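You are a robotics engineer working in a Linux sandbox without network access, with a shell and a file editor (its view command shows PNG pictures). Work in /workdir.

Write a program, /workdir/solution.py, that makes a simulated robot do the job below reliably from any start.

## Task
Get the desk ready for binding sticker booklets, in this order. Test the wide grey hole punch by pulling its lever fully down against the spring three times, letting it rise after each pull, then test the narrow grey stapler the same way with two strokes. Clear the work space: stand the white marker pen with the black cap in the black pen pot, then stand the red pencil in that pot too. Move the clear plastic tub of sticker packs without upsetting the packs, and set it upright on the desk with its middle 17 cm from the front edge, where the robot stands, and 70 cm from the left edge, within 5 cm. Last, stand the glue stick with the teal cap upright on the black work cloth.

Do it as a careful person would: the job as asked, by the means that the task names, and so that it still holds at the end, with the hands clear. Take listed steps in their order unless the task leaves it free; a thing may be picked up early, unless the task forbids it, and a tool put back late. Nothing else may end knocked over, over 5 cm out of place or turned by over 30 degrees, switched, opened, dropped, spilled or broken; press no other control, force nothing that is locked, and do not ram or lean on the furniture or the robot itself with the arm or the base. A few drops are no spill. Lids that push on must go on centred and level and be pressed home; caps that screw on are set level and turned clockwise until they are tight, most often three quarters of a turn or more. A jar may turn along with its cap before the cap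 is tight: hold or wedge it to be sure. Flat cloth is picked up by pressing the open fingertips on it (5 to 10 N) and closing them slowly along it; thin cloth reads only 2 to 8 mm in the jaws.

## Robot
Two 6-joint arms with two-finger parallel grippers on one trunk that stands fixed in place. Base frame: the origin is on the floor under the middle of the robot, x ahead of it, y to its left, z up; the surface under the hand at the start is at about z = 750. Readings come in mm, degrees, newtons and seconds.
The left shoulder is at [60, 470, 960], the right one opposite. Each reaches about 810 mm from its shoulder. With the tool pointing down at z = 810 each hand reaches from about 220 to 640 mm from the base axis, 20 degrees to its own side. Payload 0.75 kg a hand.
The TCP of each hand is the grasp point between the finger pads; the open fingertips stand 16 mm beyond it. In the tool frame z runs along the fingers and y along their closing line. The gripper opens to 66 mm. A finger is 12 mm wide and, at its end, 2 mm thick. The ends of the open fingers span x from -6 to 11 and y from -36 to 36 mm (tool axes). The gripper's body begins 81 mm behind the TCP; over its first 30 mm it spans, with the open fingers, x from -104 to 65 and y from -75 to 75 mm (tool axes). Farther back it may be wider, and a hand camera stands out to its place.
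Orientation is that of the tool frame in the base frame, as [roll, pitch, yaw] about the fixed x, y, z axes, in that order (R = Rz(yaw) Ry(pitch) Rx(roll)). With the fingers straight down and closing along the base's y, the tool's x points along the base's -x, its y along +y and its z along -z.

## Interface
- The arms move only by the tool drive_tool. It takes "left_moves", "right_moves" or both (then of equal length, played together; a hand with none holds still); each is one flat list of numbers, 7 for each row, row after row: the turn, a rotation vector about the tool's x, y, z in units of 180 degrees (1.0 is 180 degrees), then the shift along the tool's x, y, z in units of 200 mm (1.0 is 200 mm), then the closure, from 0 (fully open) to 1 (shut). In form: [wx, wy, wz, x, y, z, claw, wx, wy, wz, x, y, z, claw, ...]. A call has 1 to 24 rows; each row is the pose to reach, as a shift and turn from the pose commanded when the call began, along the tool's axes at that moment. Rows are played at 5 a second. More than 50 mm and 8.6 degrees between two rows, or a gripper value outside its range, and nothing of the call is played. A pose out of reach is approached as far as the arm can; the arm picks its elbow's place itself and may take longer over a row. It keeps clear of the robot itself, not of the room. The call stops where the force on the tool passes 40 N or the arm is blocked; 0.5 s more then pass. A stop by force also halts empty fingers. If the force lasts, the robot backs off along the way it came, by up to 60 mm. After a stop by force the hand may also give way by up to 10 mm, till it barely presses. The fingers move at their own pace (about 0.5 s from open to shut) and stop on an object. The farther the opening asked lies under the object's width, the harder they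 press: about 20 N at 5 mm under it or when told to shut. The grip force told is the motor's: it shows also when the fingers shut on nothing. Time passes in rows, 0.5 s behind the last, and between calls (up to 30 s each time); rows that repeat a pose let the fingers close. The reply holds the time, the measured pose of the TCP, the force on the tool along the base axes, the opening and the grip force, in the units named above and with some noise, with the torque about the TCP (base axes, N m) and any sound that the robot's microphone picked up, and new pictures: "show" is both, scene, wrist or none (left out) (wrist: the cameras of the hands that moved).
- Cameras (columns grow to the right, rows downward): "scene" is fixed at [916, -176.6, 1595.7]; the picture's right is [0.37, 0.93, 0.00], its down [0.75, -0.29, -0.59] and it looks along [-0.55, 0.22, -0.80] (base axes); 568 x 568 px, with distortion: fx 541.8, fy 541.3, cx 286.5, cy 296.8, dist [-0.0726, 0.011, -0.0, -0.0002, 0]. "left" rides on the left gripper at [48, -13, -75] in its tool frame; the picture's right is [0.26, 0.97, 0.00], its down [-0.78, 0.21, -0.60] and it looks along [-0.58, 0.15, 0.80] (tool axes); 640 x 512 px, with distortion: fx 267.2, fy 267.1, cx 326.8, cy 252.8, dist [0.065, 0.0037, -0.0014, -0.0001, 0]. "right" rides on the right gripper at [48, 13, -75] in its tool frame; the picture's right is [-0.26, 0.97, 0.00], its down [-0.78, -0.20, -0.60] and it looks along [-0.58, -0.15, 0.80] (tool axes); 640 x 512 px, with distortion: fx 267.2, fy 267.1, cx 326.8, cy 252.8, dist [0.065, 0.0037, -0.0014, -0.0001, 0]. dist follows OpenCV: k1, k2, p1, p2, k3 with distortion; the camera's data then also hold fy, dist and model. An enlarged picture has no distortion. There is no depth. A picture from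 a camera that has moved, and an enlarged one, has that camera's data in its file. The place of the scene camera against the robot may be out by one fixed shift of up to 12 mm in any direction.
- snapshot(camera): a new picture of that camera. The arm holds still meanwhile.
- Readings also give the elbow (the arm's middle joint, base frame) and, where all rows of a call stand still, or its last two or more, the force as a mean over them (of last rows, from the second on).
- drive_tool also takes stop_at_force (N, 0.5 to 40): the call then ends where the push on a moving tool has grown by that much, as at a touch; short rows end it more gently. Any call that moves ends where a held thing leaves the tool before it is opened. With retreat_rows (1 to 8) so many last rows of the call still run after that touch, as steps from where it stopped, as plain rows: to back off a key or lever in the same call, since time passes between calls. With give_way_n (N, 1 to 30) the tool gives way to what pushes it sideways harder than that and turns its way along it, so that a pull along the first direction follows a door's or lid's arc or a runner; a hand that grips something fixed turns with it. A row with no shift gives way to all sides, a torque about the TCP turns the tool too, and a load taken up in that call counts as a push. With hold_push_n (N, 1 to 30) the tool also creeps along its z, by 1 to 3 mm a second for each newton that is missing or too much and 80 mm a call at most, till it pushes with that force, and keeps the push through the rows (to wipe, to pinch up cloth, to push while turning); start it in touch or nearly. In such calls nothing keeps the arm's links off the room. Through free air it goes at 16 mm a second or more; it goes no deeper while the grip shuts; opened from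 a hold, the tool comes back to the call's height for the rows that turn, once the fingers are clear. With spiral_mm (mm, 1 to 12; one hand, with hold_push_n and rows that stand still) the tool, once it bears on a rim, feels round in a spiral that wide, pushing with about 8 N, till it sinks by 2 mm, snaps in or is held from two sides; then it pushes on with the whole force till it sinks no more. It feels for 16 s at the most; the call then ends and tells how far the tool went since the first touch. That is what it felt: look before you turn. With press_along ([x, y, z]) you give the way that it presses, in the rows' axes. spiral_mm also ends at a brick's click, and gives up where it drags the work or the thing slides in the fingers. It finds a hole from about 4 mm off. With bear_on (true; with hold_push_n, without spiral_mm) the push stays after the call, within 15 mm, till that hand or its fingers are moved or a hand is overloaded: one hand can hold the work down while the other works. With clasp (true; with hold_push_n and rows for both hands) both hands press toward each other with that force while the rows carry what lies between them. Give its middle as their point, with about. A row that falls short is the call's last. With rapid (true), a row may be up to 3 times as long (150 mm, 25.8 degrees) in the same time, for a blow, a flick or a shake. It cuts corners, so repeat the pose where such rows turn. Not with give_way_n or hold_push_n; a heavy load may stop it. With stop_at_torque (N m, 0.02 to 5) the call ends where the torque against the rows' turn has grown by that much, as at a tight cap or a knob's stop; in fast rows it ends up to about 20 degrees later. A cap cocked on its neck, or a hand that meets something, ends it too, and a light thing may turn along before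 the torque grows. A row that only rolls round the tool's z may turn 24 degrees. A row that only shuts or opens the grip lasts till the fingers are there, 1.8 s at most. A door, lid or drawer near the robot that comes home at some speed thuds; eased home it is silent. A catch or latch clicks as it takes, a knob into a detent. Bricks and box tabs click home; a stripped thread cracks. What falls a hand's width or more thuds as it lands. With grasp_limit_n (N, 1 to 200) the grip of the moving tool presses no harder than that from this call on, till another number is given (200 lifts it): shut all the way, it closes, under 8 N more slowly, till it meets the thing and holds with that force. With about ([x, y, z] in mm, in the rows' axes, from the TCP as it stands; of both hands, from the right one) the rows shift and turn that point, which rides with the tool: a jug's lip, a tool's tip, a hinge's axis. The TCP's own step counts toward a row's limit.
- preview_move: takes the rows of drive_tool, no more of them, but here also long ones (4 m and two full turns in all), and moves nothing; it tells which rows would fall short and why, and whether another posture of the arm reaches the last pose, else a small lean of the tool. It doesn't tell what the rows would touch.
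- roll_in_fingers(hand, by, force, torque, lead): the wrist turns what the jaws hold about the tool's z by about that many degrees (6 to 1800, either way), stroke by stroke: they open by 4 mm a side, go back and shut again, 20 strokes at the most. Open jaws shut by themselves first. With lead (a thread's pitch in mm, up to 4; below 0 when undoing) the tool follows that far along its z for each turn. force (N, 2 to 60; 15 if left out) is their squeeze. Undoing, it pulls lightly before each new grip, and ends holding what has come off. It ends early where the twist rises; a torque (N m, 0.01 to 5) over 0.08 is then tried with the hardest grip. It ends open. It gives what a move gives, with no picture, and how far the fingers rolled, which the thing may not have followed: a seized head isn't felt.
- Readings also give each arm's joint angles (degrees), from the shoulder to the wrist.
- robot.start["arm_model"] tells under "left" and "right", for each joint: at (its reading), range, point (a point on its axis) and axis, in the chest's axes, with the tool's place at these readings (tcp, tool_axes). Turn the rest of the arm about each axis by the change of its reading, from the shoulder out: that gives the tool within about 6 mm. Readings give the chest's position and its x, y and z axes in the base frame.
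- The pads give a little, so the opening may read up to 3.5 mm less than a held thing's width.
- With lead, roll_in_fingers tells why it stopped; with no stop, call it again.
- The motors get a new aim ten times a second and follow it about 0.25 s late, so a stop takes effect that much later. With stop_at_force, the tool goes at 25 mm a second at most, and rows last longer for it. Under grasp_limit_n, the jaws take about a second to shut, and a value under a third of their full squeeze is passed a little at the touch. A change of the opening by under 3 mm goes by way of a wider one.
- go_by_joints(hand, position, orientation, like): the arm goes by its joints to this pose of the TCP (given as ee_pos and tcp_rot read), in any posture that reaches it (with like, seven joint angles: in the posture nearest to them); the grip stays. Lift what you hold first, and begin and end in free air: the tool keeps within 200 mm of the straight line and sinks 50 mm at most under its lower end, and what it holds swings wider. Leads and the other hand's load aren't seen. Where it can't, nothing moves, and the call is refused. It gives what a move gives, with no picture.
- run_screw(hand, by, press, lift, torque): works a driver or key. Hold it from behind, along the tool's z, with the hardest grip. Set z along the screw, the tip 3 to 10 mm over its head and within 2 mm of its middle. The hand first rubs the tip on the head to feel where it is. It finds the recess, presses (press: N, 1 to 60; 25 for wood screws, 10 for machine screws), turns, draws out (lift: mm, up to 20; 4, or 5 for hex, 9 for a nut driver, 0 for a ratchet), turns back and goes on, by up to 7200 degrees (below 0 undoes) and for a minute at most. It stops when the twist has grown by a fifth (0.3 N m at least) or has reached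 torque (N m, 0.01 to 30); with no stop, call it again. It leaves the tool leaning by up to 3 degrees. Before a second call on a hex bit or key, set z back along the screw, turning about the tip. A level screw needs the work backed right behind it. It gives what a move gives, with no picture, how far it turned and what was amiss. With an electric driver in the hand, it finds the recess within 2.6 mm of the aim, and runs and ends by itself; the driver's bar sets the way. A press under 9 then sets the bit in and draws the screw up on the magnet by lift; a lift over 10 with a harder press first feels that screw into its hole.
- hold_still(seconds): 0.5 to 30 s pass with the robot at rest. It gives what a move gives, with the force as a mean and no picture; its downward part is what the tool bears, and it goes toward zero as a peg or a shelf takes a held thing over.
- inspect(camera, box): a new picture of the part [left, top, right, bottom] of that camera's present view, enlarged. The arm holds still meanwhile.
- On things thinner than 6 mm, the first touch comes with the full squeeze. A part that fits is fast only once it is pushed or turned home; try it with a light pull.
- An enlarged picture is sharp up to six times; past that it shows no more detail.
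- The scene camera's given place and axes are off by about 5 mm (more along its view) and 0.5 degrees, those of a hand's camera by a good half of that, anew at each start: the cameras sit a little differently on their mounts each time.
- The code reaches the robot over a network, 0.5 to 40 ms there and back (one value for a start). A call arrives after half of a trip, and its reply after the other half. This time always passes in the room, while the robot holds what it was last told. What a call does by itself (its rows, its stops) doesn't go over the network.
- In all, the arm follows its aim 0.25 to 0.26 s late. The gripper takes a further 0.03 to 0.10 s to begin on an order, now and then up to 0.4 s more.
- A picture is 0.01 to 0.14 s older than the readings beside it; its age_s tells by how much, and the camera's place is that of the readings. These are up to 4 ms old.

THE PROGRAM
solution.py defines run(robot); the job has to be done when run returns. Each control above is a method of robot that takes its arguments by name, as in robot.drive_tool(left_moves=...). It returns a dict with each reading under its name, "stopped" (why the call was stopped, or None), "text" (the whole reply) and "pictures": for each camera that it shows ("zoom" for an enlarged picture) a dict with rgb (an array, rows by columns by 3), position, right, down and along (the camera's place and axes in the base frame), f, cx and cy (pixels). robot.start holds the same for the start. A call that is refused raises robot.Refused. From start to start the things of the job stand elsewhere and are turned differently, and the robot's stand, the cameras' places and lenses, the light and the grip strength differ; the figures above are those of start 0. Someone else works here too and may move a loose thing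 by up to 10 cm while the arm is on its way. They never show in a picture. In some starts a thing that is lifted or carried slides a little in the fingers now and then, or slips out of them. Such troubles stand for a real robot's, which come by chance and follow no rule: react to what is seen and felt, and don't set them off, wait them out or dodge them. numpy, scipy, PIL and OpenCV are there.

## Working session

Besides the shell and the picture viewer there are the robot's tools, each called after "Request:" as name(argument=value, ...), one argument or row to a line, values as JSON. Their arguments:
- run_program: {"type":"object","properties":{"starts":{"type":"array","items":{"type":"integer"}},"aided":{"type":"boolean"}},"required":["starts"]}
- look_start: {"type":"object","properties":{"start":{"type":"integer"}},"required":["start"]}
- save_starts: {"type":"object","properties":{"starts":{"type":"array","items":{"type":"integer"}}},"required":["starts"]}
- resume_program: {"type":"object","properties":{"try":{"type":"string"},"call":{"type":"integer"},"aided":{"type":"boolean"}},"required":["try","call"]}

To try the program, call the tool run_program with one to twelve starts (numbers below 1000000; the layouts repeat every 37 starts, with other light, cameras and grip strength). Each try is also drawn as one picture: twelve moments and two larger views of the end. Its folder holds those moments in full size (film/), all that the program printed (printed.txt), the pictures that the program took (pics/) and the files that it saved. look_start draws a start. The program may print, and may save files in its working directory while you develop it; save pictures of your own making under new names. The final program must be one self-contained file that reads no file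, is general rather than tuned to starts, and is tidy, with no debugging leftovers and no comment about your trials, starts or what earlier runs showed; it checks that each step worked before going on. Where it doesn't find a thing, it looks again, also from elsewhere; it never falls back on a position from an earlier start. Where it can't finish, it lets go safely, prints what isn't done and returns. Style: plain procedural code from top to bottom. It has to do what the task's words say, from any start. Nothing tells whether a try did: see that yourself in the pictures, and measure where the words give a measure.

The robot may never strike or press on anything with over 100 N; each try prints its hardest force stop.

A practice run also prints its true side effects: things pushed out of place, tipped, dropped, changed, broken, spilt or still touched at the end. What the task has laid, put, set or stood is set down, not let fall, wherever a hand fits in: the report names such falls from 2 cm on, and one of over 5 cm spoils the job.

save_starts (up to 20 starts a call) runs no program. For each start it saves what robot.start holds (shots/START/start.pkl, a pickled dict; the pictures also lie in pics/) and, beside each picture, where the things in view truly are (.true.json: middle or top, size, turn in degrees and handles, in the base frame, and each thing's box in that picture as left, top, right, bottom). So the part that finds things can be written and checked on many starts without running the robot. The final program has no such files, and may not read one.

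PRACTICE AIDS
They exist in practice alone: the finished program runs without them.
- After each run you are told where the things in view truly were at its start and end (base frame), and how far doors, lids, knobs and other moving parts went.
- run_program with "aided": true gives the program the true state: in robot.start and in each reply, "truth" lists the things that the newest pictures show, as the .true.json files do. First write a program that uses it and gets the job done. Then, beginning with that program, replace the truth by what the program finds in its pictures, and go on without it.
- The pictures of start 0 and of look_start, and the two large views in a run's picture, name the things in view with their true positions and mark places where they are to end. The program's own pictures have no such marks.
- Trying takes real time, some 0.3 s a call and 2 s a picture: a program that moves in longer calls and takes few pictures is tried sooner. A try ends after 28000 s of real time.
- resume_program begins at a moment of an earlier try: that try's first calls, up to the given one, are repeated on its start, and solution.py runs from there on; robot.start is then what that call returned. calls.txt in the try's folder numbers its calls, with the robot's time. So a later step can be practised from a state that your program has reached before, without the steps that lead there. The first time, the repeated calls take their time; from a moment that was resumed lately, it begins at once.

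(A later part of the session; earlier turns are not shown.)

View /workdir/runs/033_start1031/film.png

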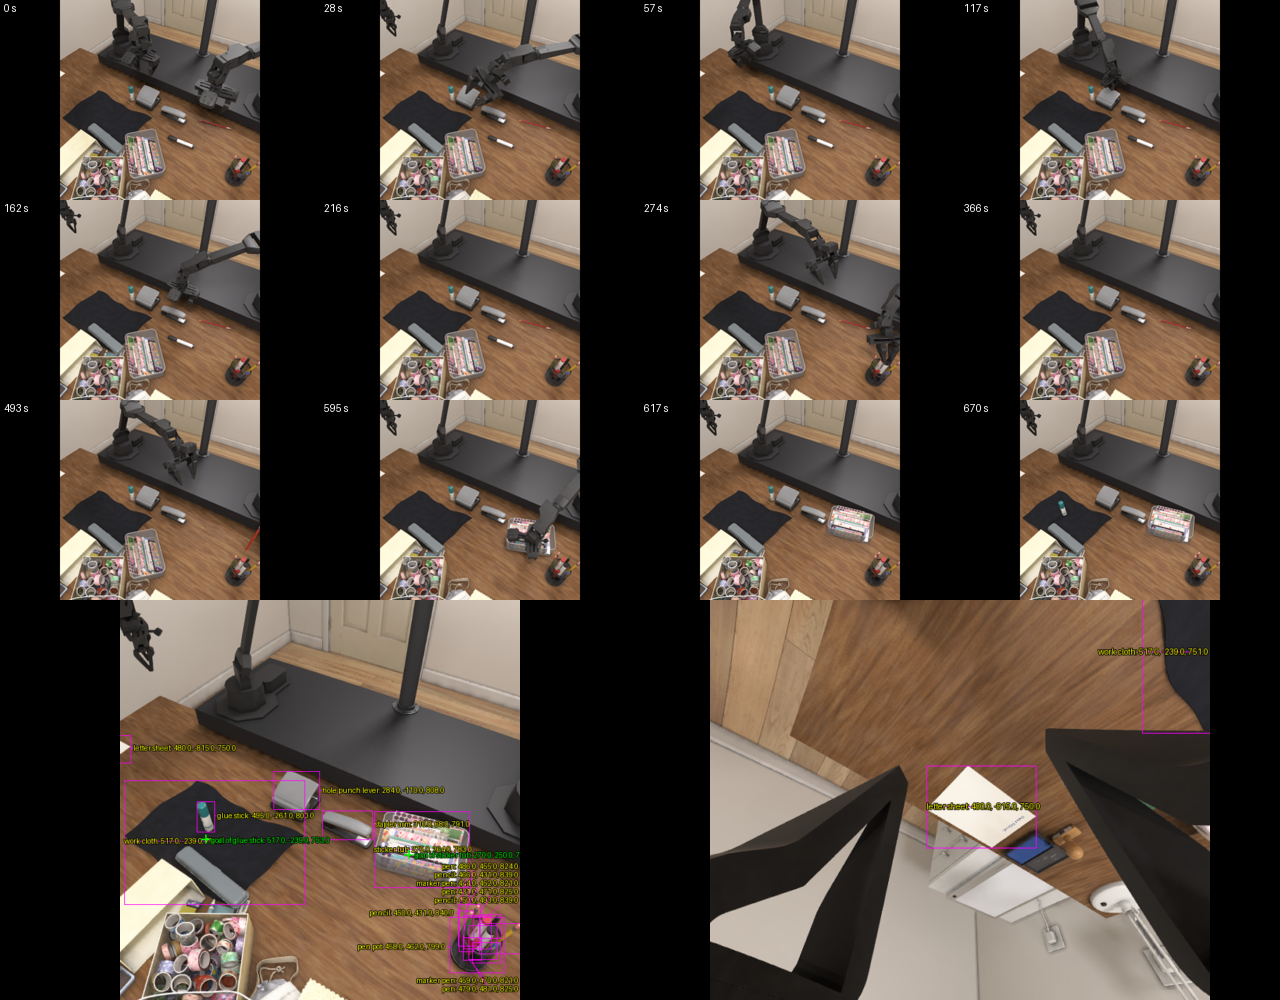

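View /workdir/runs/033_start1000/film.png

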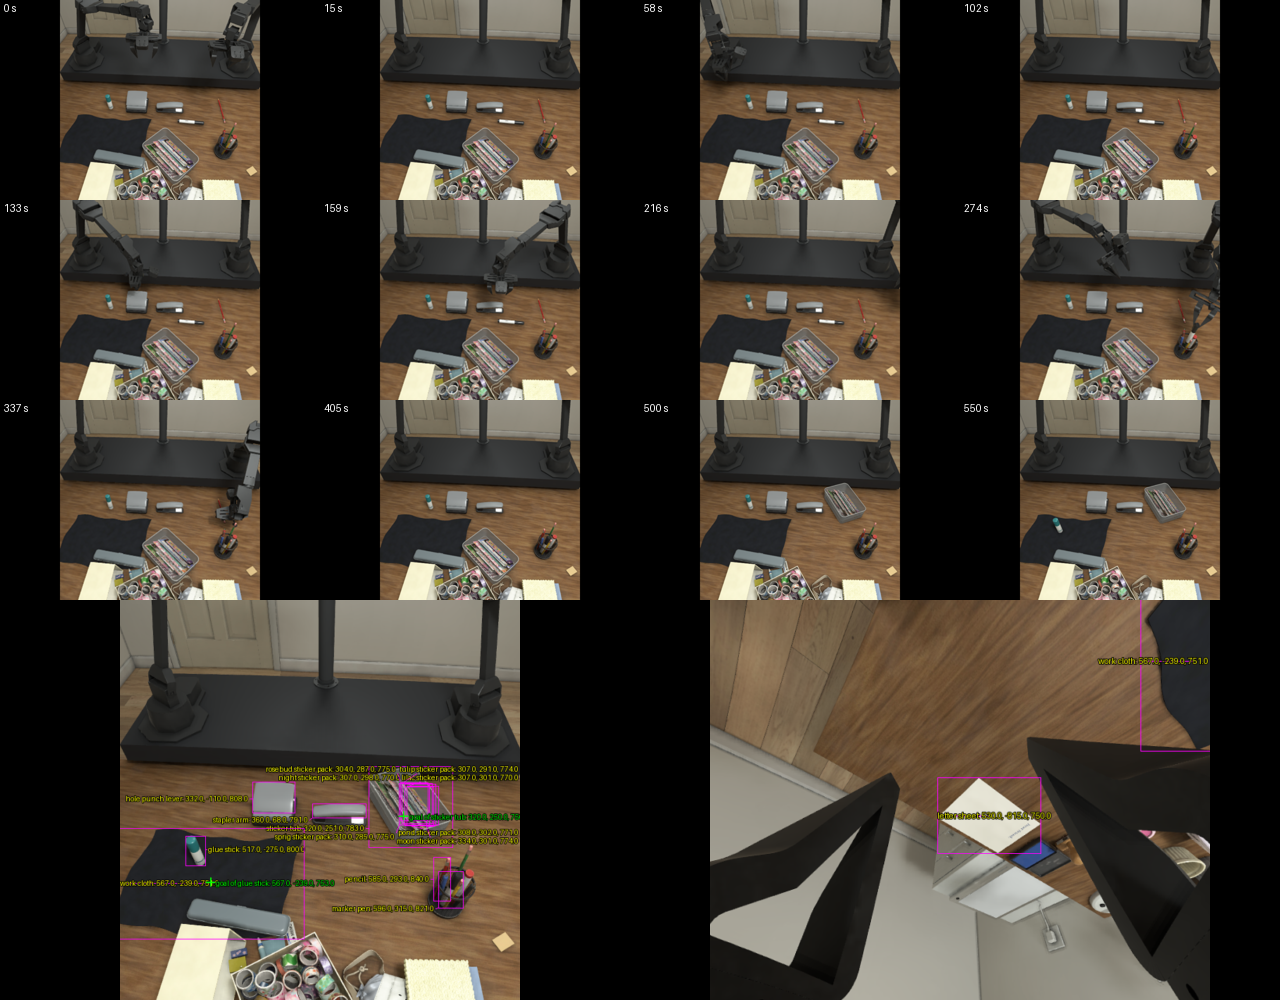

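```bash
cd /workdir/runs; ls 033_start1031 033_start1031/film; head -5 033_start1031/calls.txt | cut -c1-300; cat 033_start1031/printed.txt; cd ../dev; cat parts/80_tub.py parts/85_glue.py
```

```text
033_start1031:
calls.txt
film
film.png
pics
printed.txt
solution.py

033_start1031/film:
00_0s.png
01_28s.png
02_57s.png
03_117s.png
04_162s.png
05_216s.png
06_274s.png
07_366s.png
08_493s.png
09_595s.png
10_617s.png
11_670s.png
1 3.2 s drive_tool
2 6.3 s drive_tool
3 10.2 s drive_tool
4 13.9 s drive_tool
5 13.9 s snapshot
Trouble: the pencil is not in the fingers.
Trouble: the pencil is not in the fingers.
All done.


# ----------------------------------------------------------------------------------------------------- tub

# The packs lean away from the front wall, which leaves room to pinch that wall from above.
TUB_WALL, TUB_RIM, WALL_THICKNESS = 73.0, 66.0, 3.0
TUB_SHAPE = np.c_[outline(89, 53.5, 15, 6, 40), np.full(40, 6)]
TUB_SAG, TUB_WEIGHT = 6.0, 6.5


def wall_grip(tub, along, depth, fingers, side):
    """The tool pose astride the tub's front wall, with the fingers pointing this way."""
    across = side * unit(tub[:3, 1] - (tub[:3, 1] @ fingers) * fingers)
    return frame(place(tub, [along, TUB_WALL, TUB_RIM - depth]), np.c_[np.cross(across, fingers), across, fingers])


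def wall_room(job, hand, pose, opening):
    """How far the hand stays from the other things, and its body from the top of the tub."""
    room = min(room_at(job, hand, shifted(pose, rise * UP), opening, "tub") for rise in (0, 45))
    return min(room, over_desk(carry_balls(pose, HAND_BALLS)) - TUB_RIM)


def pinch_pose(tub, lean, depth=34, side=1):
    return wall_grip(tub, 0, depth, unit(tub[:3, :3] @ np.tan(np.radians([lean, -TUB_SAG, -45]))), side)


def pinches(job, least_ease):
    """The grips by which the tub can be carried level, each as worth, hand and pose; the best comes first."""
    options = []
    for hand, lean, side, depth in product(SIDE, (0, -10, 10, -20, 20, -25, 25, -30, 30), (1, -1), (34, 28)):
        pose = pinch_pose(where(job, "tub"), lean, depth, side)
        if ease(hand, pose) > least_ease and (depth == 34 or abs(lean) == 30):
            room = wall_room(job, hand, pose, 26)
            if room > 4:
                options.append((min(room, 15) + min(ease(hand, pose), 20) - abs(lean) / 2, hand, pose))
    return sorted(options, key=lambda option: -option[0])


def stretch(tub):
    """How far a wrist has to go from its shoulder, at the least, to pinch the tub at this pose."""
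    return min(np.linalg.norm(place(pinch_pose(tub, lean), [0, 0, -HAND_LENGTH]) - shoulder(hand))
               for hand in SIDE for lean in (-20, 0, 20))


def best_pull(job, hand, pose):
    """The worth and the shift of the best pull from a pose. It runs through the tub's middle, so as not to turn it."""
    tub, options = where(job, "tub"), [(-999.0, np.zeros(3))]
    direction = unit((pose[:3, 3] - tub[:3, 3]) * [1, 1, 0])
    for length in range(45, 131, 17):
        way, drawn = length * direction, (length - 14) * direction
        gap = min(block_gaps(carry_balls(shifted(tub, part * drawn), TUB_SHAPE), blocks_but(job, "tub")).min()
                  for part in (0.4, 0.7, 1))
        room = min(wall_room(job, hand, shifted(pose, part * way), 36) for part in (0, 0.5, 1)) if gap > 4 else 0
        if room > 4 and stretch(shifted(tub, drawn)) < stretch(tub) - 10:
            options.append((min(room, 15) + min(gap, 25) - max(stretch(shifted(tub, drawn)), 490) / 2, way))
    return max(options, key=lambda option: option[0])


def pulls(job):
    """The poses, with open fingers astride the front wall, from which a leaning hand can draw the tub nearer."""
    tub, options = where(job, "tub"), []
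    for hand, along, lean, side in product(SIDE, (-70, -50, -25, 0, 25, 50, 70), (25, 32, 39, 46, 53), (1, -1)):
        fingers = pointing(heading(tub[:3, 3] - shoulder(hand)), lean, 0)[:, 2]
        pose = shifted(wall_grip(tub, along, 19, fingers, side), 2 * tub[:3, 1])
        if reach_joints(hand, pose) is not None:
            worth, way = best_pull(job, hand, pose)
            if way.any():
                options.append((worth + 2 * min(ease(hand, pose), 14) - lean / 4 - along ** 2 / 300, hand, pose))
    return sorted(options, key=lambda option: -option[0])


def pull_nearer(job):
    hand, pose = approach(job, "tub", lambda job, name: first_of(pulls(job), name), 70)
    way, back = best_pull(job, hand, pose)[1], -50 * pose[:3, 2]
    set_fingers(job, hand, 36)
    stopped = move(job, hand, shifted(pose, back), within=2.0)
    last_look(job, "tub", hand)
    if stopped or move(job, hand, pose, step=6.0, learn=False) or true_pose(job, hand)[2, 3] - pose[2, 3] > 8:
        raise RuntimeError("the fingers did not get over the tub's wall")
    move(job, hand, shifted(pose, way), step=7.0, learn=False)
    drawn = (true_pose(job, hand)[:3, 3] - pose[:3, 3]) * [1, 1, 0]
    drawn -= 14 * unit(drawn)
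    TRACE("pulled", way, drawn, true_pose(job, hand)[2, 3] - pose[2, 3], job["reading"]["stopped"], job["reading"][hand + "_ft_force"])
    note(job, "tub", shifted(where(job, "tub"), drawn))
    move(job, hand, shifted(pose, drawn), step=6.0, learn=False)
    move(job, hand, shifted(pose, drawn + back), step=10.0)


def plan_tub_way(job, hand, pose, height):
    """The tool poses that take the tub, raised by this much, between the things to its goal, or None.

    The cheapest way is sought on a grid of shifts and turns; nearness to a thing and a stretched arm cost extra.
    """
    tub, hand_balls = where(job, "tub"), np.r_[finger_balls(10)[2::2], HAND_BALLS]
    middle, to_goal = tub[:3, 3], (job["tub_goal"] - tub[:3, 3])[:2]
    xs, ys = (10.0 * np.arange(min(far // 10, 0) - 8, max(far // 10, 0) + 9) for far in to_goal)
    turns, shifts = np.arange(-120, 121, 6), level_grid(xs, ys, 0)
    bodies = [(carry_balls(tub, TUB_SHAPE), blocks_but({**job, "berth": 0.0}, "tub")),
              (carry_balls(pose, hand_balls), blocks_but(job, "tub"))]

    def turned(turn):
        return frame(middle, turn_z(turn)) @ frame(-middle)

    def gaps_at(turn, offsets):
        moves = np.pad(offsets.reshape(-1, 1, 3), ((0, 0), (0, 0), (0, 1)))
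        gaps = [block_gaps((carry_balls(turned(turn), balls) + moves).reshape(-1, 4), blocks)
                for balls, blocks in bodies]
        return np.minimum(*(part.reshape(*offsets.shape[:-1], -1).min(-1) for part in gaps))

    def crowding(gaps):
        return (np.maximum(28 - gaps, 0) / 3) ** 2 + 1e3 * (gaps < -2)

    gaps = np.stack([gaps_at(turn, shifts + height * UP) for turn in turns], -1)
    wrists = np.array([place(turned(turn) @ pose, [0, 0, -HAND_LENGTH]) for turn in turns])
    arms, joints = np.moveaxis(shifts[:, :, None] + wrists - shoulder(hand), -1, 0), solve_joints(hand, pose)
    reach, wound = np.linalg.norm(arms, axis=0), joints[5] - joints[0] + SIDE[hand] * (heading(arms) - turns)
    extra = crowding(gaps) + np.maximum(np.abs(reach - 360) - 165, 0) ** 2 / 10 + 1e3 * (np.abs(wound) > 155)
    off = np.linalg.norm(shifts[..., :2] - to_goal, axis=-1)
    ends, near = np.full(gaps.shape, 1e9), off < 30
    ends[near] = off[near, None] ** 2 + 8 * crowding(np.stack([gaps_at(turn, shifts[near]) for turn in turns], -1))
    steps = 10 * np.linalg.norm(np.indices((3, 3, 3)) - 1, axis=0)
    cost = ends
    for _ in range(110):
        cost = np.minimum(cost, grey_erosion(cost, structure=-steps, mode="nearest") + extra)
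    nodes = [(int(np.abs(xs).argmin()), int(np.abs(ys).argmin()), len(turns) // 2)]
    padded = np.pad(cost, 1, constant_values=1e9)
    while cost[nodes[-1]] < ends[nodes[-1]]:
        around = padded[tuple(slice(k, k + 3) for k in nodes[-1])] + steps
        around[1, 1, 1] = np.inf
        nodes.append(tuple(np.add(nodes[-1], np.unravel_index(around.argmin(), around.shape)) - 1))
    stations = np.array([[xs[i], ys[j], turns[k]] for i, j, k in nodes[:1] * 2 + nodes + nodes[-1:] * 2])
    nudges = level_grid(np.arange(-6, 7, 2), np.arange(-6, 7, 2), height).reshape(-1, 3)
    for _ in range(3):
        stations, tightest = uniform_filter1d(stations, 3, axis=0, mode="nearest"), []
        for station in stations[3:]:
            near = np.array([gaps_at(station[2] + turn, nudges + [*station[:2], 0]) for turn in (-2, 0, 2)])
            worth = np.minimum(near, 11) - 0.2 * np.linalg.norm(nudges[:, :2], axis=1) - [[0.6], [0], [0.6]]
            k, i = np.unravel_index(worth.argmax(), worth.shape)
            station += [*nudges[i, :2], 2 * k - 2]
            tightest.append(near[k, i])
    TRACE("way", hand, height, len(nodes), round(cost[nodes[0]]), "gap", round(min(gaps[node] for node in nodes)), np.round(tightest).astype(int), "end", off[nodes[-1][:2]], np.linalg.norm(stations[-1, :2] - to_goal), turns[nodes[-1][2]], "reach", round(max(reach[node] for node in nodes)))
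    if min(tightest) < 0 or ends[nodes[-1]] > 2e3:
        return None
    return [shifted(turned(turn) @ pose, [x, y, height]) for x, y, turn in stations]


def plan_carry(job):
    """A pinch, a height and a way for the tub: just over the desk if it fits through there, else over the stapler."""
    for height in (16, 95):
        for _, hand, pose in pinches(job, 4)[:4]:
            way = plan_tub_way(job, hand, pose, height)
            if way is not None and straight_way(hand, way) is not None:
                return hand, pose, height, way
    raise RuntimeError("there is no way for the tub")


def carry_tub(job):
    approach(job, "tub", lambda job, name: first_of(pinches(job, 4), name), 80)
    hand, pose, height, way = plan_carry(job)
    park(job, OTHER[hand])
    travel(job, hand, shifted(pose, 80 * UP))
    take(job, "tub", hand, pose, WALL_THICKNESS, 22, TUB_SHAPE, clear=58)
    job[hand]["weight"] = TUB_WEIGHT
    check_grip(job, move(job, hand, way[0], step=4.0, learn=False))
    TRACE("lifted", true_pose(job, hand)[:3, 3] - way[0][:3, 3], job["reading"][hand + "_ft_force"]); TRUE(job, "sticker tub")
    for part in np.array_split(np.array(way), len(way) // 14 + 1):
        joints = straight_way(hand, [true_pose(job, hand), *part])
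        check_grip(job, joints is None or follow(job, hand, joints, learn=False))
        job["tub_front"] = held_pose(job)[:3, 1]
        TRACE("carry", true_pose(job, hand)[:3, 3] - part[-1][:3, 3], held_pose(job)[:3, 3], heading(held_pose(job)[:2, 0]), opening_of(job, hand)); TRUE(job, "sticker tub")
    set_down(job, shifted(way[-1], -height * UP))


def tub_at_goal(job):
    """Look whether the tub stands upright at its goal, with room to spare for the error of the measure."""
    park(job, *SIDE)
    look(job, "scene")
    view = zoom(job, "scene", where(job, "tub")[:3, 3], 240)
    if view is None or not spot(job, "tub", [view]):
        find_again(job, "tub")
    TRACE("off", where(job, "tub")[:3, 3] - job["tub_goal"]); TRUE(job, "sticker tub")
    return np.linalg.norm((where(job, "tub")[:3, 3] - job["tub_goal"])[:2]) < 43


def move_tub(job):
    if tub_at_goal(job):
        return
    for least_ease in (13, 8, 4):
        if not pinches(job, least_ease) and pulls(job):
            pull_nearer(job)
    carry_tub(job)
    if not tub_at_goal(job):
        raise RuntimeError("the tub does not stand at its goal")


# ---------------------------------------------------------------------------------------------- glue stick

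CLOTH_XS, CLOTH_YS = np.arange(200, 850, 5.0), np.arange(-800, 801, 5.0)
CLOTH_TOP = 3.5  # the stick is let go at the top of the cloth's folds, so as not to press or drag it


def cloth_margins(views):
    """How far each spot of the desk lies inside the largest black patch, which is the bare part of the cloth."""
    dark = gather(views, "dark", level_grid(CLOTH_XS, CLOTH_YS, DESK + 2))[0]
    black = cv2.morphologyEx(np.uint8(dark > 0.5), cv2.MORPH_CLOSE, np.ones((3, 3)))
    margins = 5 * cv2.distanceTransform(np.pad(black, 1), cv2.DIST_L2, 5)[1:-1, 1:-1]
    patches = cv2.connectedComponents(np.uint8(margins > 10))[1]
    return margins * (patches == patches.flat[margins.argmax()])


def find_cloth(job):
    park(job, *SIDE)
    margins = cloth_margins([look(job, "scene")])
    if margins.max() < 45:
        margins = cloth_margins(look_round(job, 15))
    if margins.max() < 45:
        raise RuntimeError("the work cloth was not found")
    return margins


def cloth_spot(job, hand, margins):
    """A spot well inside the cloth and toward its middle, clear of the things and within easy reach."""
    spots, margins = level_grid(CLOTH_XS, CLOTH_YS, DESK).reshape(-1, 3), margins.ravel()
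    gaps = block_gaps(np.pad(spots, ((0, 0), (0, 1))), blocks_but(job, "glue stick"))
    reach = np.linalg.norm((spots - shoulder(hand))[:, :2], axis=1)
    off_middle = np.linalg.norm(spots - np.average(spots, axis=0, weights=margins), axis=1)
    cost = off_middle / 8 + np.maximum(reach - 500, 0) / 2 + 1e3 * (margins < 25)
    return spots[np.argmax(np.minimum(np.minimum(margins, gaps - 20), 60) - cost)]


def plan_top_grip(job, name, hand):
    """The hand's pose round the cap of the standing glue stick."""
    cap, options = place(where(job, name), [KINDS[name]["length"] / 2 - 22, 0, 0]), []
    for lean in (0, 15, 30):
        for roll in range(-180, 180, 15):
            pose = frame(cap, pointing(heading(cap - shoulder(hand)), lean, 0) @ turn_z(roll))
            room = min(room_at(job, hand, shifted(pose, rise * UP), 50, name) for rise in (0, 60))
            cost = lean / 3 + lean * abs(np.sin(np.radians(roll))) + abs(roll) / 40
            options.append((min(room, 25) + min(ease(hand, pose), 20) / 2 - cost, room, pose))
    _, room, pose = max(options, key=lambda option: option[0])
    if room < 0:
        raise RuntimeError(f"no hand gets at the {name}")
    return hand, pose


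def take_glue(job, hand, foot):
    """Take the glue stick by its cap, whether it stands or has fallen over."""
    name = "glue stick"

    def plan(job, name):
        if not stands(where(job, name)):
            raise RuntimeError(f"the {name} has fallen over")
        return plan_top_grip(job, name, hand)

    if stands(where(job, name)):
        _, pose = approach(job, name, plan, 75)
        take(job, name, hand, pose, 2 * KINDS[name]["radius"], 50, rod_shape(name), clear=50)
        job["grip"]["held"][1, 3], job["held_end"][name] = 0, 1
        lift(job, 25)
    else:
        take_by_end(job, name, hand, foot + 20 * UP)


def plan_standing(job, foot):
    """The azimuth of the fingers at which the held glue stick is best stood on this spot."""
    hand, now, options = job["grip"]["hand"], true_pose(job, job["grip"]["hand"]), []
    for azimuth in range(-180, 180, 10):
        pose = upright_over(job, foot, azimuth)
        room = min(room_at(job, hand, shifted(pose, rise * UP), 50) for rise in (0, 40))
        turn = np.linalg.norm(difference(now, pose)[0])
        options.append((min(room, 25) + min(ease(hand, pose), 20) - turn / 20, room, azimuth))
    _, room, azimuth = max(options)
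    if room < 0:
        raise RuntimeError("the hand cannot get over the cloth")
    return azimuth


def glue_on_cloth(job, hand):
    """Whether the glue stick stands upright with the cloth all round it. The hand looks from above to make sure."""
    name = "glue stick"

    def in_place():
        x, y = where(job, name)[:2, 3]
        margin = job["cloth"][np.abs(CLOTH_XS - x).argmin(), np.abs(CLOTH_YS - y).argmin()]
        return stands(where(job, name)) and margin > 20

    if in_place():
        open_fingers(job, hand)
        travel(job, hand, tool_at(hand, above(hand, plan_top_grip(job, name, hand)[1], 90)))
        if not spot(job, name, close_views(job, hand, where(job, name)[:3, 3], 190)):
            find_again(job, name)
    TRUE(job, name)
    return in_place()


def stand_glue(job):
    if "cloth" not in job:
        job["cloth"] = find_cloth(job)
    hand = nearest_hand(job, "glue stick")
    if glue_on_cloth(job, hand):
        return
    foot = cloth_spot(job, hand, job["cloth"])
    take_glue(job, hand, foot)
    azimuth = plan_standing(job, foot)
    carry(job, upright_over(job, foot + 20 * UP, azimuth), within=2.0)
    set_down(job, upright_over(job, foot + CLOTH_TOP * UP, azimuth))
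    if not glue_on_cloth(job, hand):
        raise RuntimeError("the glue stick does not stand on the cloth")
```

Request:
run_program(
  starts=[1004,1005,1006,1007,1008,1009],
)

```text
start 1004: the program ran to its end; ended at 655 s after 327 calls; force stops 0; side effects: none; picture: runs/034_start1004/film.png
truly, at the start (base frame, mm): hole punch lever middle [280.0, -160.0, 808.0], turned to -0.0 degrees (shut 0.0, open 16.0); stapler arm middle [310.0, 19.0, 791.0], turned to -0.0 degrees (shut 0.0, open 9.0); marker pen middle [346.0, 199.0, 759.0], turned -114.0 degrees; pen pot top [495.0, 313.0, 754.0], turned 82.0 degrees; pencil middle [321.0, 325.0, 754.0], turned 4.0 degrees; sticker tub middle [589.0, 27.0, 783.0], turned -135.0 degrees; desk front strip top [225.0, 0.0, 750.0], turned -90.0 degrees; glue stick middle [340.0, -280.0, 798.0], turned 54.0 degrees; work cloth middle [517.0, -289.0, 751.0]; hole punch middle [290.0, -160.0, 769.0], turned -90.0 degrees; stapler middle [310.0, 20.0, 766.0], turned -90.0 degrees; pen middle [469.0, 303.0, 825.0], turned 18.0 degrees; pencil middle [470.0, 332.0, 839.0], turned -37.0 degrees; pencil middle [520.0, 294.0, 839.0], turned 144.0 degrees; marker pen middle [491.0, 297.0, 821.0], turned -172.0 degrees; pen middle [500.0, 341.0, 825.0], turned -96.0 degrees
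truly, at the end (base frame, mm): hole punch lever middle [283.0, -160.0, 808.0], turned to -0.0 degrees (shut 0.0, open 16.0); stapler arm middle [310.0, 18.0, 791.0], turned to -0.0 degrees (shut 0.0, open 9.0); marker pen middle [508.0, 328.0, 821.0], turned -123.0 degrees; pencil middle [478.0, 304.0, 827.0], turned 162.0 degrees; sticker tub middle [287.0, 201.0, 783.0], turned -177.0 degrees; desk front strip top [225.0, 0.0, 750.0], turned -90.0 degrees; glue stick middle [487.0, -307.0, 800.0], turned 58.0 degrees; work cloth middle [517.0, -289.0, 751.0]; pencil middle [474.0, 331.0, 839.0], turned -58.0 degrees; pen middle [499.0, 338.0, 825.0], turned -87.0 degrees; pen middle [470.0, 317.0, 823.0], turned -66.0 degrees; letter sheet middle [480.0, -865.0, 750.0]; marker pen middle [488.0, 320.0, 819.0], turned -82.0 degrees
truly, parts that move: hole punch lever turns from 0 (shut) to 16 (open) degrees: -0 at the start, -0 to 16 on the way, -0 at the end; stapler arm turns from 0 (shut) to 9 (open) degrees: -0 at the start, -0 to 9 on the way, -0 at the end; pen case lid turns from 0 (shut) to 115 (open) degrees: -0 at the start, -0 to -0 on the way, -0 at the end; resin lamp switch slides from 0 (shut) to 12 (open) mm: 0 at the start, 0 to 0 on the way, 0 at the end
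Trouble: the pencil has been moved.
All done.

start 1005: the program ran to its end; ended at 605 s after 317 calls; force stops 0; side effects: none; picture: runs/034_start1005/film.png
truly, at the start (base frame, mm): hole punch lever middle [330.0, -310.0, 808.0], turned to -0.0 degrees (shut 0.0, open 16.0); stapler arm middle [360.0, -131.0, 791.0], turned to -0.0 degrees (shut 0.0, open 9.0); marker pen middle [468.0, -88.0, 759.0], turned 81.0 degrees; pen pot top [612.0, 134.0, 754.0], turned -88.0 degrees; pencil middle [318.0, 105.0, 754.0], turned 124.0 degrees; sticker tub middle [639.0, -123.0, 783.0], turned -135.0 degrees; desk front strip top [275.0, -150.0, 750.0], turned -90.0 degrees; glue stick middle [355.0, -410.0, 798.0], turned 153.0 degrees; work cloth middle [567.0, -439.0, 751.0]; hole punch middle [340.0, -310.0, 769.0], turned -90.0 degrees; stapler middle [360.0, -130.0, 766.0], turned -90.0 degrees; pencil middle [584.0, 148.0, 839.0], turned -26.0 degrees; pen middle [588.0, 118.0, 825.0], turned 32.0 degrees; pen case lid middle [661.0, -346.0, 772.0], turned to -0.0 degrees (shut 0.0, open 115.0); pen case middle [661.0, -346.0, 757.0], turned -90.0 degrees; pen middle [612.0, 106.0, 825.0], turned 94.0 degrees
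truly, at the end (base frame, mm): hole punch lever middle [333.0, -310.0, 808.0], turned to -0.0 degrees (shut 0.0, open 16.0); stapler arm middle [360.0, -133.0, 791.0], turned to -0.0 degrees (shut 0.0, open 9.0); marker pen middle [617.0, 129.0, 821.0], turned -30.0 degrees; pen pot top [612.0, 133.0, 754.0], turned -88.0 degrees; pencil middle [605.0, 103.0, 840.0], turned -40.0 degrees; sticker tub middle [348.0, 22.0, 783.0], turned -155.0 degrees; desk front strip top [275.0, -150.0, 750.0], turned -90.0 degrees; glue stick middle [545.0, -465.0, 800.0], turned 159.0 degrees; work cloth middle [567.0, -439.0, 751.0]; hole punch middle [344.0, -310.0, 769.0], turned -90.0 degrees
truly, parts that move: hole punch lever turns from 0 (shut) to 16 (open) degrees: -0 at the start, -0 to 16 on the way, -0 at the end; stapler arm turns from 0 (shut) to 9 (open) degrees: -0 at the start, -0 to 9 on the way, -0 at the end; pen case lid turns from 0 (shut) to 115 (open) degrees: -0 at the start, -0 to -0 on the way, -0 at the end; wax warmer switch slides from 0 (shut) to 12 (open) mm: 0 at the start, 0 to 0 on the way, 0 at the end
All done.

start 1006: the program ran to its end; ended at 526 s after 267 calls; force stops 0; side effects: none; picture: runs/034_start1006/film.png
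truly, at the start (base frame, mm): hole punch lever middle [330.0, -110.0, 808.0], turned to -0.0 degrees (shut 0.0, open 16.0); stapler arm middle [360.0, 69.0, 791.0], turned to -0.0 degrees (shut 0.0, open 9.0); marker pen middle [513.0, 239.0, 759.0], turned 5.0 degrees; pen pot top [572.0, 466.0, 754.0], turned 44.0 degrees; pencil middle [335.0, 227.0, 754.0], turned -162.0 degrees; sticker tub middle [639.0, 77.0, 783.0], turned -135.0 degrees; desk front strip top [275.0, 50.0, 750.0], turned -90.0 degrees; glue stick middle [384.0, -206.0, 798.0], turned -102.0 degrees; work cloth middle [567.0, -239.0, 751.0]; hole punch middle [340.0, -110.0, 769.0], turned -90.0 degrees; stapler middle [360.0, 70.0, 766.0], turned -90.0 degrees; pebble sticker pack middle [628.0, 52.0, 781.0], turned -135.0 degrees; checked sticker pack middle [606.0, 90.0, 776.0], turned -135.0 degrees; rosy sticker pack middle [640.0, 37.0, 787.0], turned -135.0 degrees; landscape sticker pack middle [643.0, 44.0, 786.0], turned -135.0 degrees; star sticker book middle [614.0, 89.0, 774.0], turned -135.0 degrees
truly, at the end (base frame, mm): hole punch lever middle [333.0, -110.0, 808.0], turned to -0.0 degrees (shut 0.0, open 16.0); stapler arm middle [360.0, 68.0, 791.0], turned to -0.0 degrees (shut 0.0, open 9.0); marker pen middle [568.0, 473.0, 821.0], turned 30.0 degrees; pen pot top [572.0, 465.0, 754.0], turned 45.0 degrees; pencil middle [566.0, 433.0, 840.0], turned 76.0 degrees; sticker tub middle [324.0, 257.0, 783.0], turned -174.0 degrees; desk front strip top [275.0, 50.0, 750.0], turned -90.0 degrees; glue stick middle [516.0, -274.0, 800.0], turned -103.0 degrees; work cloth middle [567.0, -239.0, 751.0]; pencil middle [563.0, 495.0, 839.0], turned -74.0 degrees;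 pen middle [545.0, 473.0, 825.0], turned -19.0 degrees; marker pen middle [558.0, 455.0, 821.0], turned 151.0 degrees; pen middle [593.0, 484.0, 825.0], turned -134.0 degrees; pencil middle [581.0, 434.0, 839.0], turned 109.0 degrees; index card middle [490.0, 840.0, 751.0], turned -87.0 degrees; pen pot middle [572.0, 465.0, 799.0], turned 45.0 degrees
truly, parts that move: hole punch lever turns from 0 (shut) to 16 (open) degrees: -0 at the start, -0 to 16 on the way, -0 at the end; stapler arm turns from 0 (shut) to 9 (open) degrees: -0 at the start, -0 to 9 on the way, -0 at the end; pen case lid turns from 0 (shut) to 115 (open) degrees: -0 at the start, -0 to -0 on the way, -0 at the end
All done.

start 1007: the program ran to its end; ended at 563 s after 288 calls; force stops 0; side effects: none; picture: runs/034_start1007/film.png
truly, at the start (base frame, mm): hole punch lever middle [330.0, -110.0, 808.0], turned to -0.0 degrees (shut 0.0, open 16.0); stapler arm middle [360.0, 69.0, 791.0], turned to -0.0 degrees (shut 0.0, open 9.0); marker pen middle [456.0, 182.0, 759.0], turned 82.0 degrees; pen pot top [514.0, 420.0, 754.0], turned 104.0 degrees; pencil middle [293.0, 374.0, 754.0], turned -22.0 degrees; sticker tub middle [639.0, 77.0, 783.0], turned -135.0 degrees; desk front strip top [275.0, 50.0, 750.0], turned -90.0 degrees; glue stick middle [361.0, -252.0, 798.0], turned -79.0 degrees; work cloth middle [567.0, -239.0, 751.0]; hole punch middle [340.0, -110.0, 769.0], turned -90.0 degrees; pencil middle [483.0, 428.0, 839.0], turned -15.0 degrees; stapler middle [360.0, 70.0, 766.0], turned -90.0 degrees; pen middle [493.0, 401.0, 825.0], turned 40.0 degrees; pencil middle [545.0, 412.0, 839.0], turned 166.0 degrees; pen middle [508.0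, 447.0, 825.0], turned -74.0 degrees; marker pen middle [516.0, 403.0, 821.0], turned -149.0 degrees
truly, at the end (base frame, mm): hole punch lever middle [334.0, -109.0, 808.0], turned to -0.0 degrees (shut 0.0, open 16.0); stapler arm middle [360.0, 68.0, 791.0], turned to -0.0 degrees (shut 0.0, open 9.0); marker pen middle [519.0, 421.0, 821.0], turned 69.0 degrees; pencil middle [541.0, 403.0, 840.0], turned 25.0 degrees; sticker tub middle [317.0, 263.0, 783.0], turned -161.0 degrees; desk front strip top [275.0, 50.0, 750.0], turned -90.0 degrees; glue stick middle [512.0, -270.0, 800.0], turned -83.0 degrees; work cloth middle [567.0, -239.0, 751.0]; pencil middle [483.0, 428.0, 839.0], turned -15.0 degrees; pen middle [508.0, 447.0, 825.0], turned -74.0 degrees; pen middle [493.0, 401.0, 825.0], turned 40.0 degrees; pen middle [534.0, 441.0, 824.0], turned -136.0 degrees; marker pen middle [516.0, 402.0, 821.0], turned -150.0 degrees; pencil middle [545.0, 412.0, 839.0], turned 168.0 degrees; pen pot middle [514.0, 420.0, 799.0], turned 104.0 degrees; pond sticker pack middle [310.0, 315.0, 769.0], turned -161.0 degrees
truly, parts that move: hole punch lever turns from 0 (shut) to 16 (open) degrees: -0 at the start, -0 to 16 on the way, -0 at the end; stapler arm turns from 0 (shut) to 9 (open) degrees: -0 at the start, -0 to 9 on the way, -0 at the end; pen case lid turns from 0 (shut) to 115 (open) degrees: -0 at the start, -0 to -0 on the way, -0 at the end
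All done.

start 1008: the program ran to its end; ended at 634 s after 329 calls; force stops 0; side effects: none; picture: runs/034_start1008/film.png
truly, at the start (base frame, mm): hole punch lever middle [330.0, -110.0, 808.0], turned to -0.0 degrees (shut 0.0, open 16.0); stapler arm middle [360.0, 69.0, 791.0], turned to -0.0 degrees (shut 0.0, open 9.0); marker pen middle [465.0, 105.0, 759.0], turned 92.0 degrees; pen pot top [561.0, 287.0, 754.0], turned 101.0 degrees; pencil middle [381.0, 303.0, 754.0], turned -137.0 degrees; sticker tub middle [639.0, 77.0, 783.0], turned -135.0 degrees; desk front strip top [275.0, 50.0, 750.0], turned -90.0 degrees; glue stick middle [356.0, -218.0, 798.0], turned -62.0 degrees; work cloth middle [567.0, -239.0, 751.0]; hole punch middle [340.0, -110.0, 769.0], turned -90.0 degrees; pencil middle [531.0, 297.0, 839.0], turned -18.0 degrees; stapler middle [360.0, 70.0, 766.0], turned -90.0 degrees; pen middle [539.0, 269.0, 825.0], turned 37.0 degrees; pen middle [557.0, 315.0, 825.0], turned -77.0 degrees; marker pen middle [562.0, 270.0, 821.0], turned -153.0 degrees; pencil middle [591.0, 277.0, 839.0], turned 163.0 degrees
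truly, at the end (base frame, mm): hole punch lever middle [333.0, -110.0, 808.0], turned to -0.0 degrees (shut 0.0, open 16.0); stapler arm middle [360.0, 68.0, 791.0], turned to -0.0 degrees (shut 0.0, open 9.0); marker pen middle [565.0, 293.0, 821.0], turned -4.0 degrees; pen pot top [561.0, 287.0, 754.0], turned 101.0 degrees; pencil middle [584.0, 265.0, 840.0], turned 136.0 degrees; sticker tub middle [327.0, 242.0, 783.0], turned -155.0 degrees; desk front strip top [275.0, 50.0, 750.0], turned -90.0 degrees; glue stick middle [508.0, -258.0, 800.0], turned -58.0 degrees; work cloth middle [567.0, -239.0, 751.0]; letter sheet middle [530.0, -815.0, 750.0]; pond sticker pack middle [314.0, 293.0, 771.0], turned -155.0 degrees; lilac sticker pack middle [312.0, 291.0, 770.0], turned -155.0 degrees; moon sticker pack middle [340.0, 292.0, 774.0], turned -155.0 degrees; night sticker pack middle [312.0, 289.0, 770.0], turned -155.0 degrees; tulip sticker pack middle [313.0, 282.0, 774.0], turned -155.0 degrees; rosebud sticker pack middle [310.0, 277.0, 775.0], turned -155.0 degrees
truly, parts that move: hole punch lever turns from 0 (shut) to 16 (open) degrees: -0 at the start, -0 to 16 on the way, -0 at the end; stapler arm turns from 0 (shut) to 9 (open) degrees: -0 at the start, -0 to 9 on the way, -0 at the end; pen case lid turns from 0 (shut) to 115 (open) degrees: -0 at the start, -0 to -0 on the way, -0 at the end
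All done.

start 1009: the program ran to its end; ended at 572 s after 295 calls; force stops 0; side effects: none; picture: runs/034_start1009/film.png
truly, at the start (base frame, mm): hole punch lever middle [330.0, -110.0, 808.0], turned to -0.0 degrees (shut 0.0, open 16.0); stapler arm middle [360.0, 69.0, 791.0], turned to -0.0 degrees (shut 0.0, open 9.0); marker pen middle [462.0, 132.0, 759.0], turned -96.0 degrees; pen pot top [618.0, 312.0, 754.0], turned -169.0 degrees; pencil middle [273.0, 246.0, 754.0], turned -178.0 degrees; sticker tub middle [639.0, 77.0, 783.0], turned -135.0 degrees; desk front strip top [275.0, 50.0, 750.0], turned -90.0 degrees; glue stick middle [352.0, -221.0, 798.0], turned 172.0 degrees; work cloth middle [567.0, -239.0, 751.0]; hole punch middle [340.0, -110.0, 769.0], turned -90.0 degrees; stapler middle [360.0, 70.0, 766.0], turned -90.0 degrees; pen middle [590.0, 307.0, 825.0], turned 13.0 degrees; pencil middle [608.0, 282.0, 839.0], turned 72.0 degrees; pen middle [598.0, 333.0, 825.0], turned -49.0 degrees; pencil middle [628.0, 342.0, 839.0], turned -107.0 degrees; pen middle [636.0, 290.0, 825.0], turned 127.0 degrees
truly, at the end (base frame, mm): hole punch lever middle [333.0, -110.0, 808.0], turned to -0.0 degrees (shut 0.0, open 16.0); stapler arm middle [360.0, 68.0, 791.0], turned to -0.0 degrees (shut 0.0, open 9.0); marker pen middle [614.0, 312.0, 821.0], turned -33.0 degrees; pen pot top [617.0, 312.0, 754.0], turned -169.0 degrees; pencil middle [587.0, 324.0, 840.0], turned -32.0 degrees; sticker tub middle [316.0, 251.0, 783.0], turned -167.0 degrees; desk front strip top [275.0, 50.0, 750.0], turned -90.0 degrees; glue stick middle [516.0, -273.0, 800.0], turned 172.0 degrees; work cloth middle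 [567.0, -239.0, 751.0]; pond sticker pack middle [313.0, 303.0, 770.0], turned -167.0 degrees; lilac sticker pack middle [312.0, 302.0, 769.0], turned -167.0 degrees; night sticker pack middle [311.0, 299.0, 770.0], turned -167.0 degrees; letter sheet middle [530.0, -815.0, 750.0]; moon sticker pack middle [339.0, 295.0, 774.0], turned -167.0 degrees; tulip sticker pack middle [311.0, 291.0, 775.0], turned -167.0 degrees; rosebud sticker pack middle [307.0, 287.0, 776.0], turned -167.0 degrees
truly, parts that move: hole punch lever turns from 0 (shut) to 16 (open) degrees: -0 at the start, -0 to 16 on the way, -0 at the end; stapler arm turns from 0 (shut) to 9 (open) degrees: -0 at the start, -0 to 9 on the way, -0 at the end; pen case lid turns from 0 (shut) to 115 (open) degrees: -0 at the start, -0 to -0 on the way, -0 at the end
All done.
```

View /workdir/runs/034_start1004/film.png

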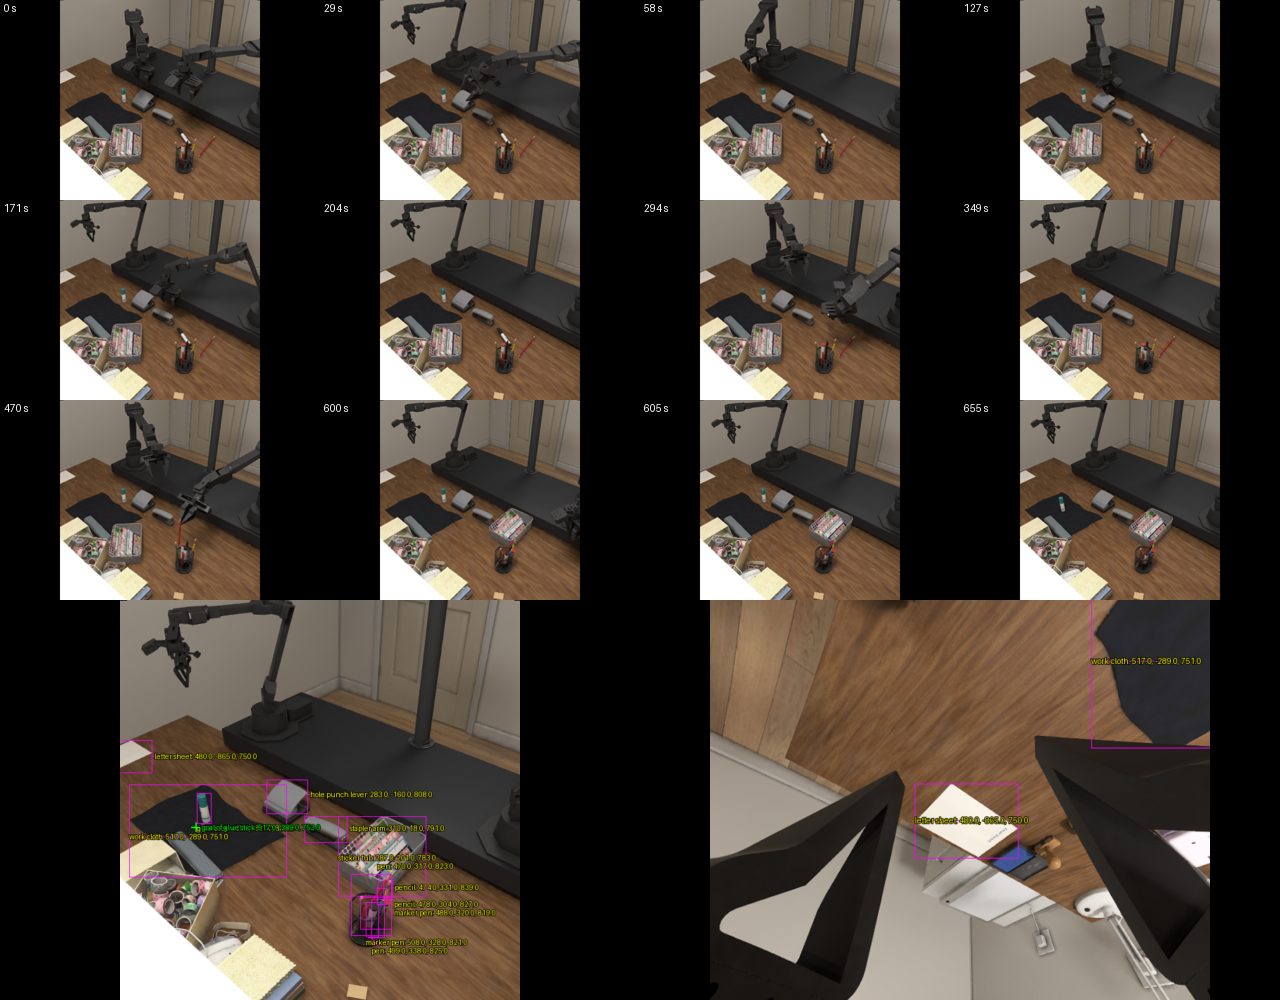

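View /workdir/runs/034_start1005/film.png

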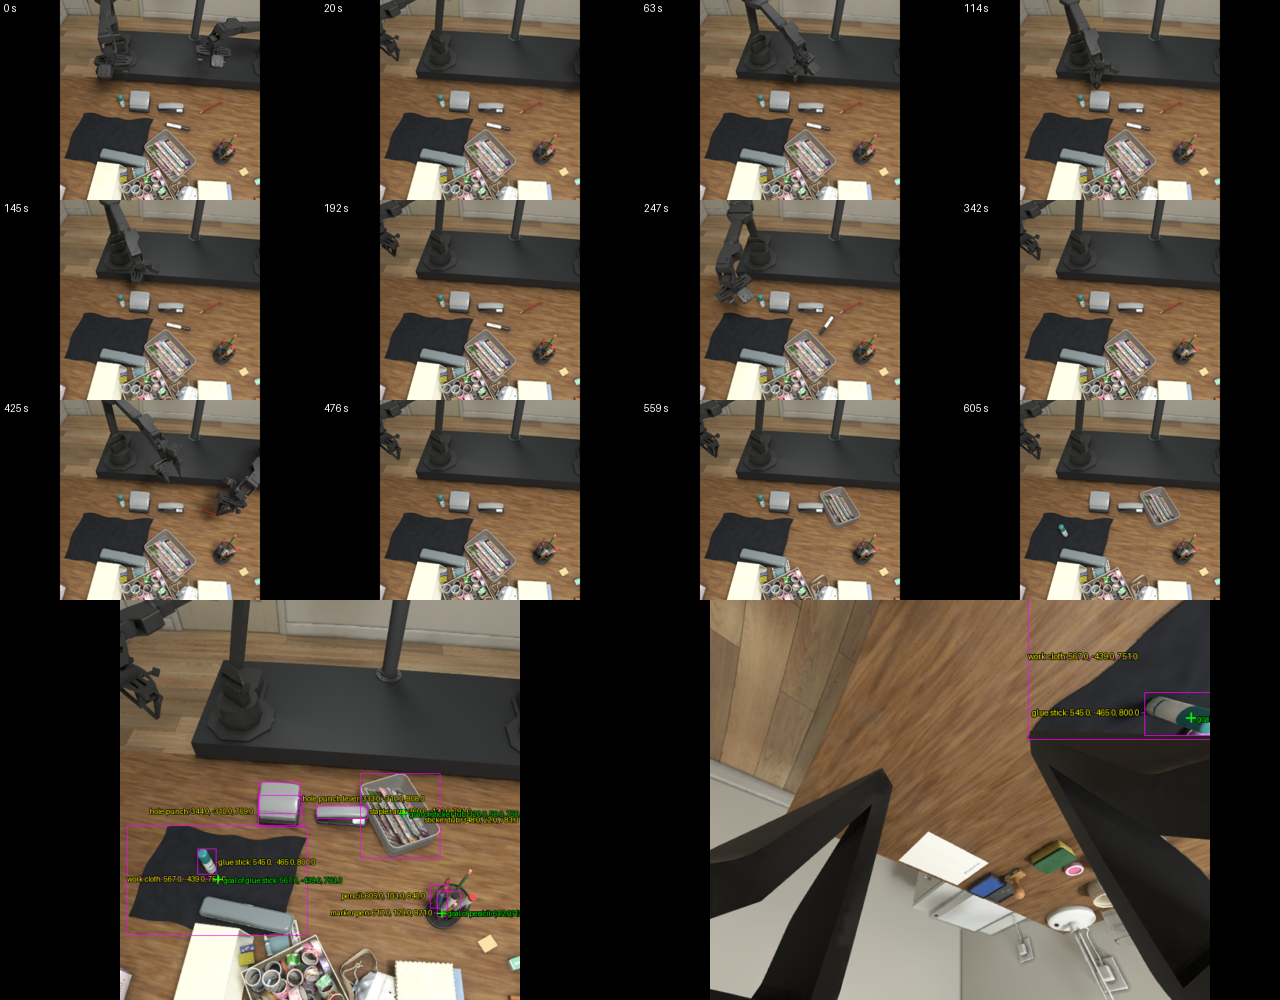

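```bash
cd /workdir/runs; ls 034_start1004/pics | grep -v json | tr '\n' ' ' | cut -c1-3000; cat ../dev/t59.py | head -20
```

```text
000_left.png 000_right.png 000_scene.png 007_scene.png 008_scene.png 012_left.png 014_left.png 017_left.png 019_left.png 022_left.png 024_left.png 027_left.png 033_right.png 035_right.png 038_right.png 040_right.png 043_right.png 045_right.png 049_scene.png 053_right.png 054_zoom.png 056_right.png 057_zoom.png 087_scene.png 090_left.png 091_zoom.png 094_left.png 095_zoom.png 115_scene.png 119_right.png 120_zoom.png 121_zoom.png 129_left.png 130_zoom.png 134_left.png 135_zoom.png 152_left.png 153_zoom.png 158_left.png 159_zoom.png 166_right.png 171_zoom.png 172_zoom.png 178_zoom.png 179_zoom.png 183_zoom.png 184_zoom.png 186_zoom.png 187_zoom.png 197_right.png 198_zoom.png 199_zoom.png 203_scene.png 206_right.png 207_zoom.png 208_zoom.png 215_left.png 216_zoom.png 221_left.png 222_zoom.png 226_scene.png 229_right.png 230_zoom.png 231_zoom.png 239_left.png 240_zoom.png 244_left.png 245_zoom.png 252_right.png 255_zoom.png 256_zoom.png 263_zoom.png 264_zoom.png 268_zoom.png 269_zoom.png 271_zoom.png 272_zoom.png 282_right.png 283_zoom.png 284_zoom.png 287_scene.png 288_scene.png 289_zoom.png 293_left.png 294_zoom.png 298_left.png 299_zoom.png 307_left.png 308_zoom.png 312_left.png 313_zoom.png 334_scene.png 335_zoom.png 336_scene.png 337_scene.png 340_right.png 341_zoom.png 348_right.png 349_zoom.png 365_right.png 366_zoom.png 
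from sets import *
d=sys.argv[1]; L,job=light_log(d); ims=[]
for n in map(int,sys.argv[3:]):
    v=get(L,job,n); im=v['rgb'].copy(); im[v['open']==0]//=2; T=truth_at(L,n,sys.argv[2])[0]
    for p in project(v,place(T,[[x,y,0] for x in(-86,0,86) for y in(-8,8)])): cv2.circle(im,np.int32(p),2,(0,255,0),-1)
    ims.append(cv2.resize(im,None,fx=512/im.shape[0],fy=512/im.shape[0]))
save('a.png',sheet(ims,2))
```

```bash
cd /workdir/dev; cat > sh.py <<'E'
import sys,glob,cv2,numpy as np
d=sys.argv[1]; ims=[]
for n in sys.argv[2:]:
    f=glob.glob(f'../runs/{d}/pics/{int(n):03d}_*.png')[0]; im=cv2.imread(f); im=cv2.resize(im,(420,420) if im.shape[0]==im.shape[1] else (420,336)); im=np.pad(im,((0,420-im.shape[0]),(0,0),(0,0)))
    cv2.putText(im,n,(4,16),0,0.6,(0,255,255),1); ims.append(im)
while len(ims)%4: ims.append(ims[0]*0)
cv2.imwrite('../viz/a.png',np.vstack([np.hstack(ims[i:i+4]) for i in range(0,len(ims),4)]))
E
python3 sh.py 034_start1004 230 231 255 256 268 269 271 272 283 284 289 335
```

```text
(no output)
```

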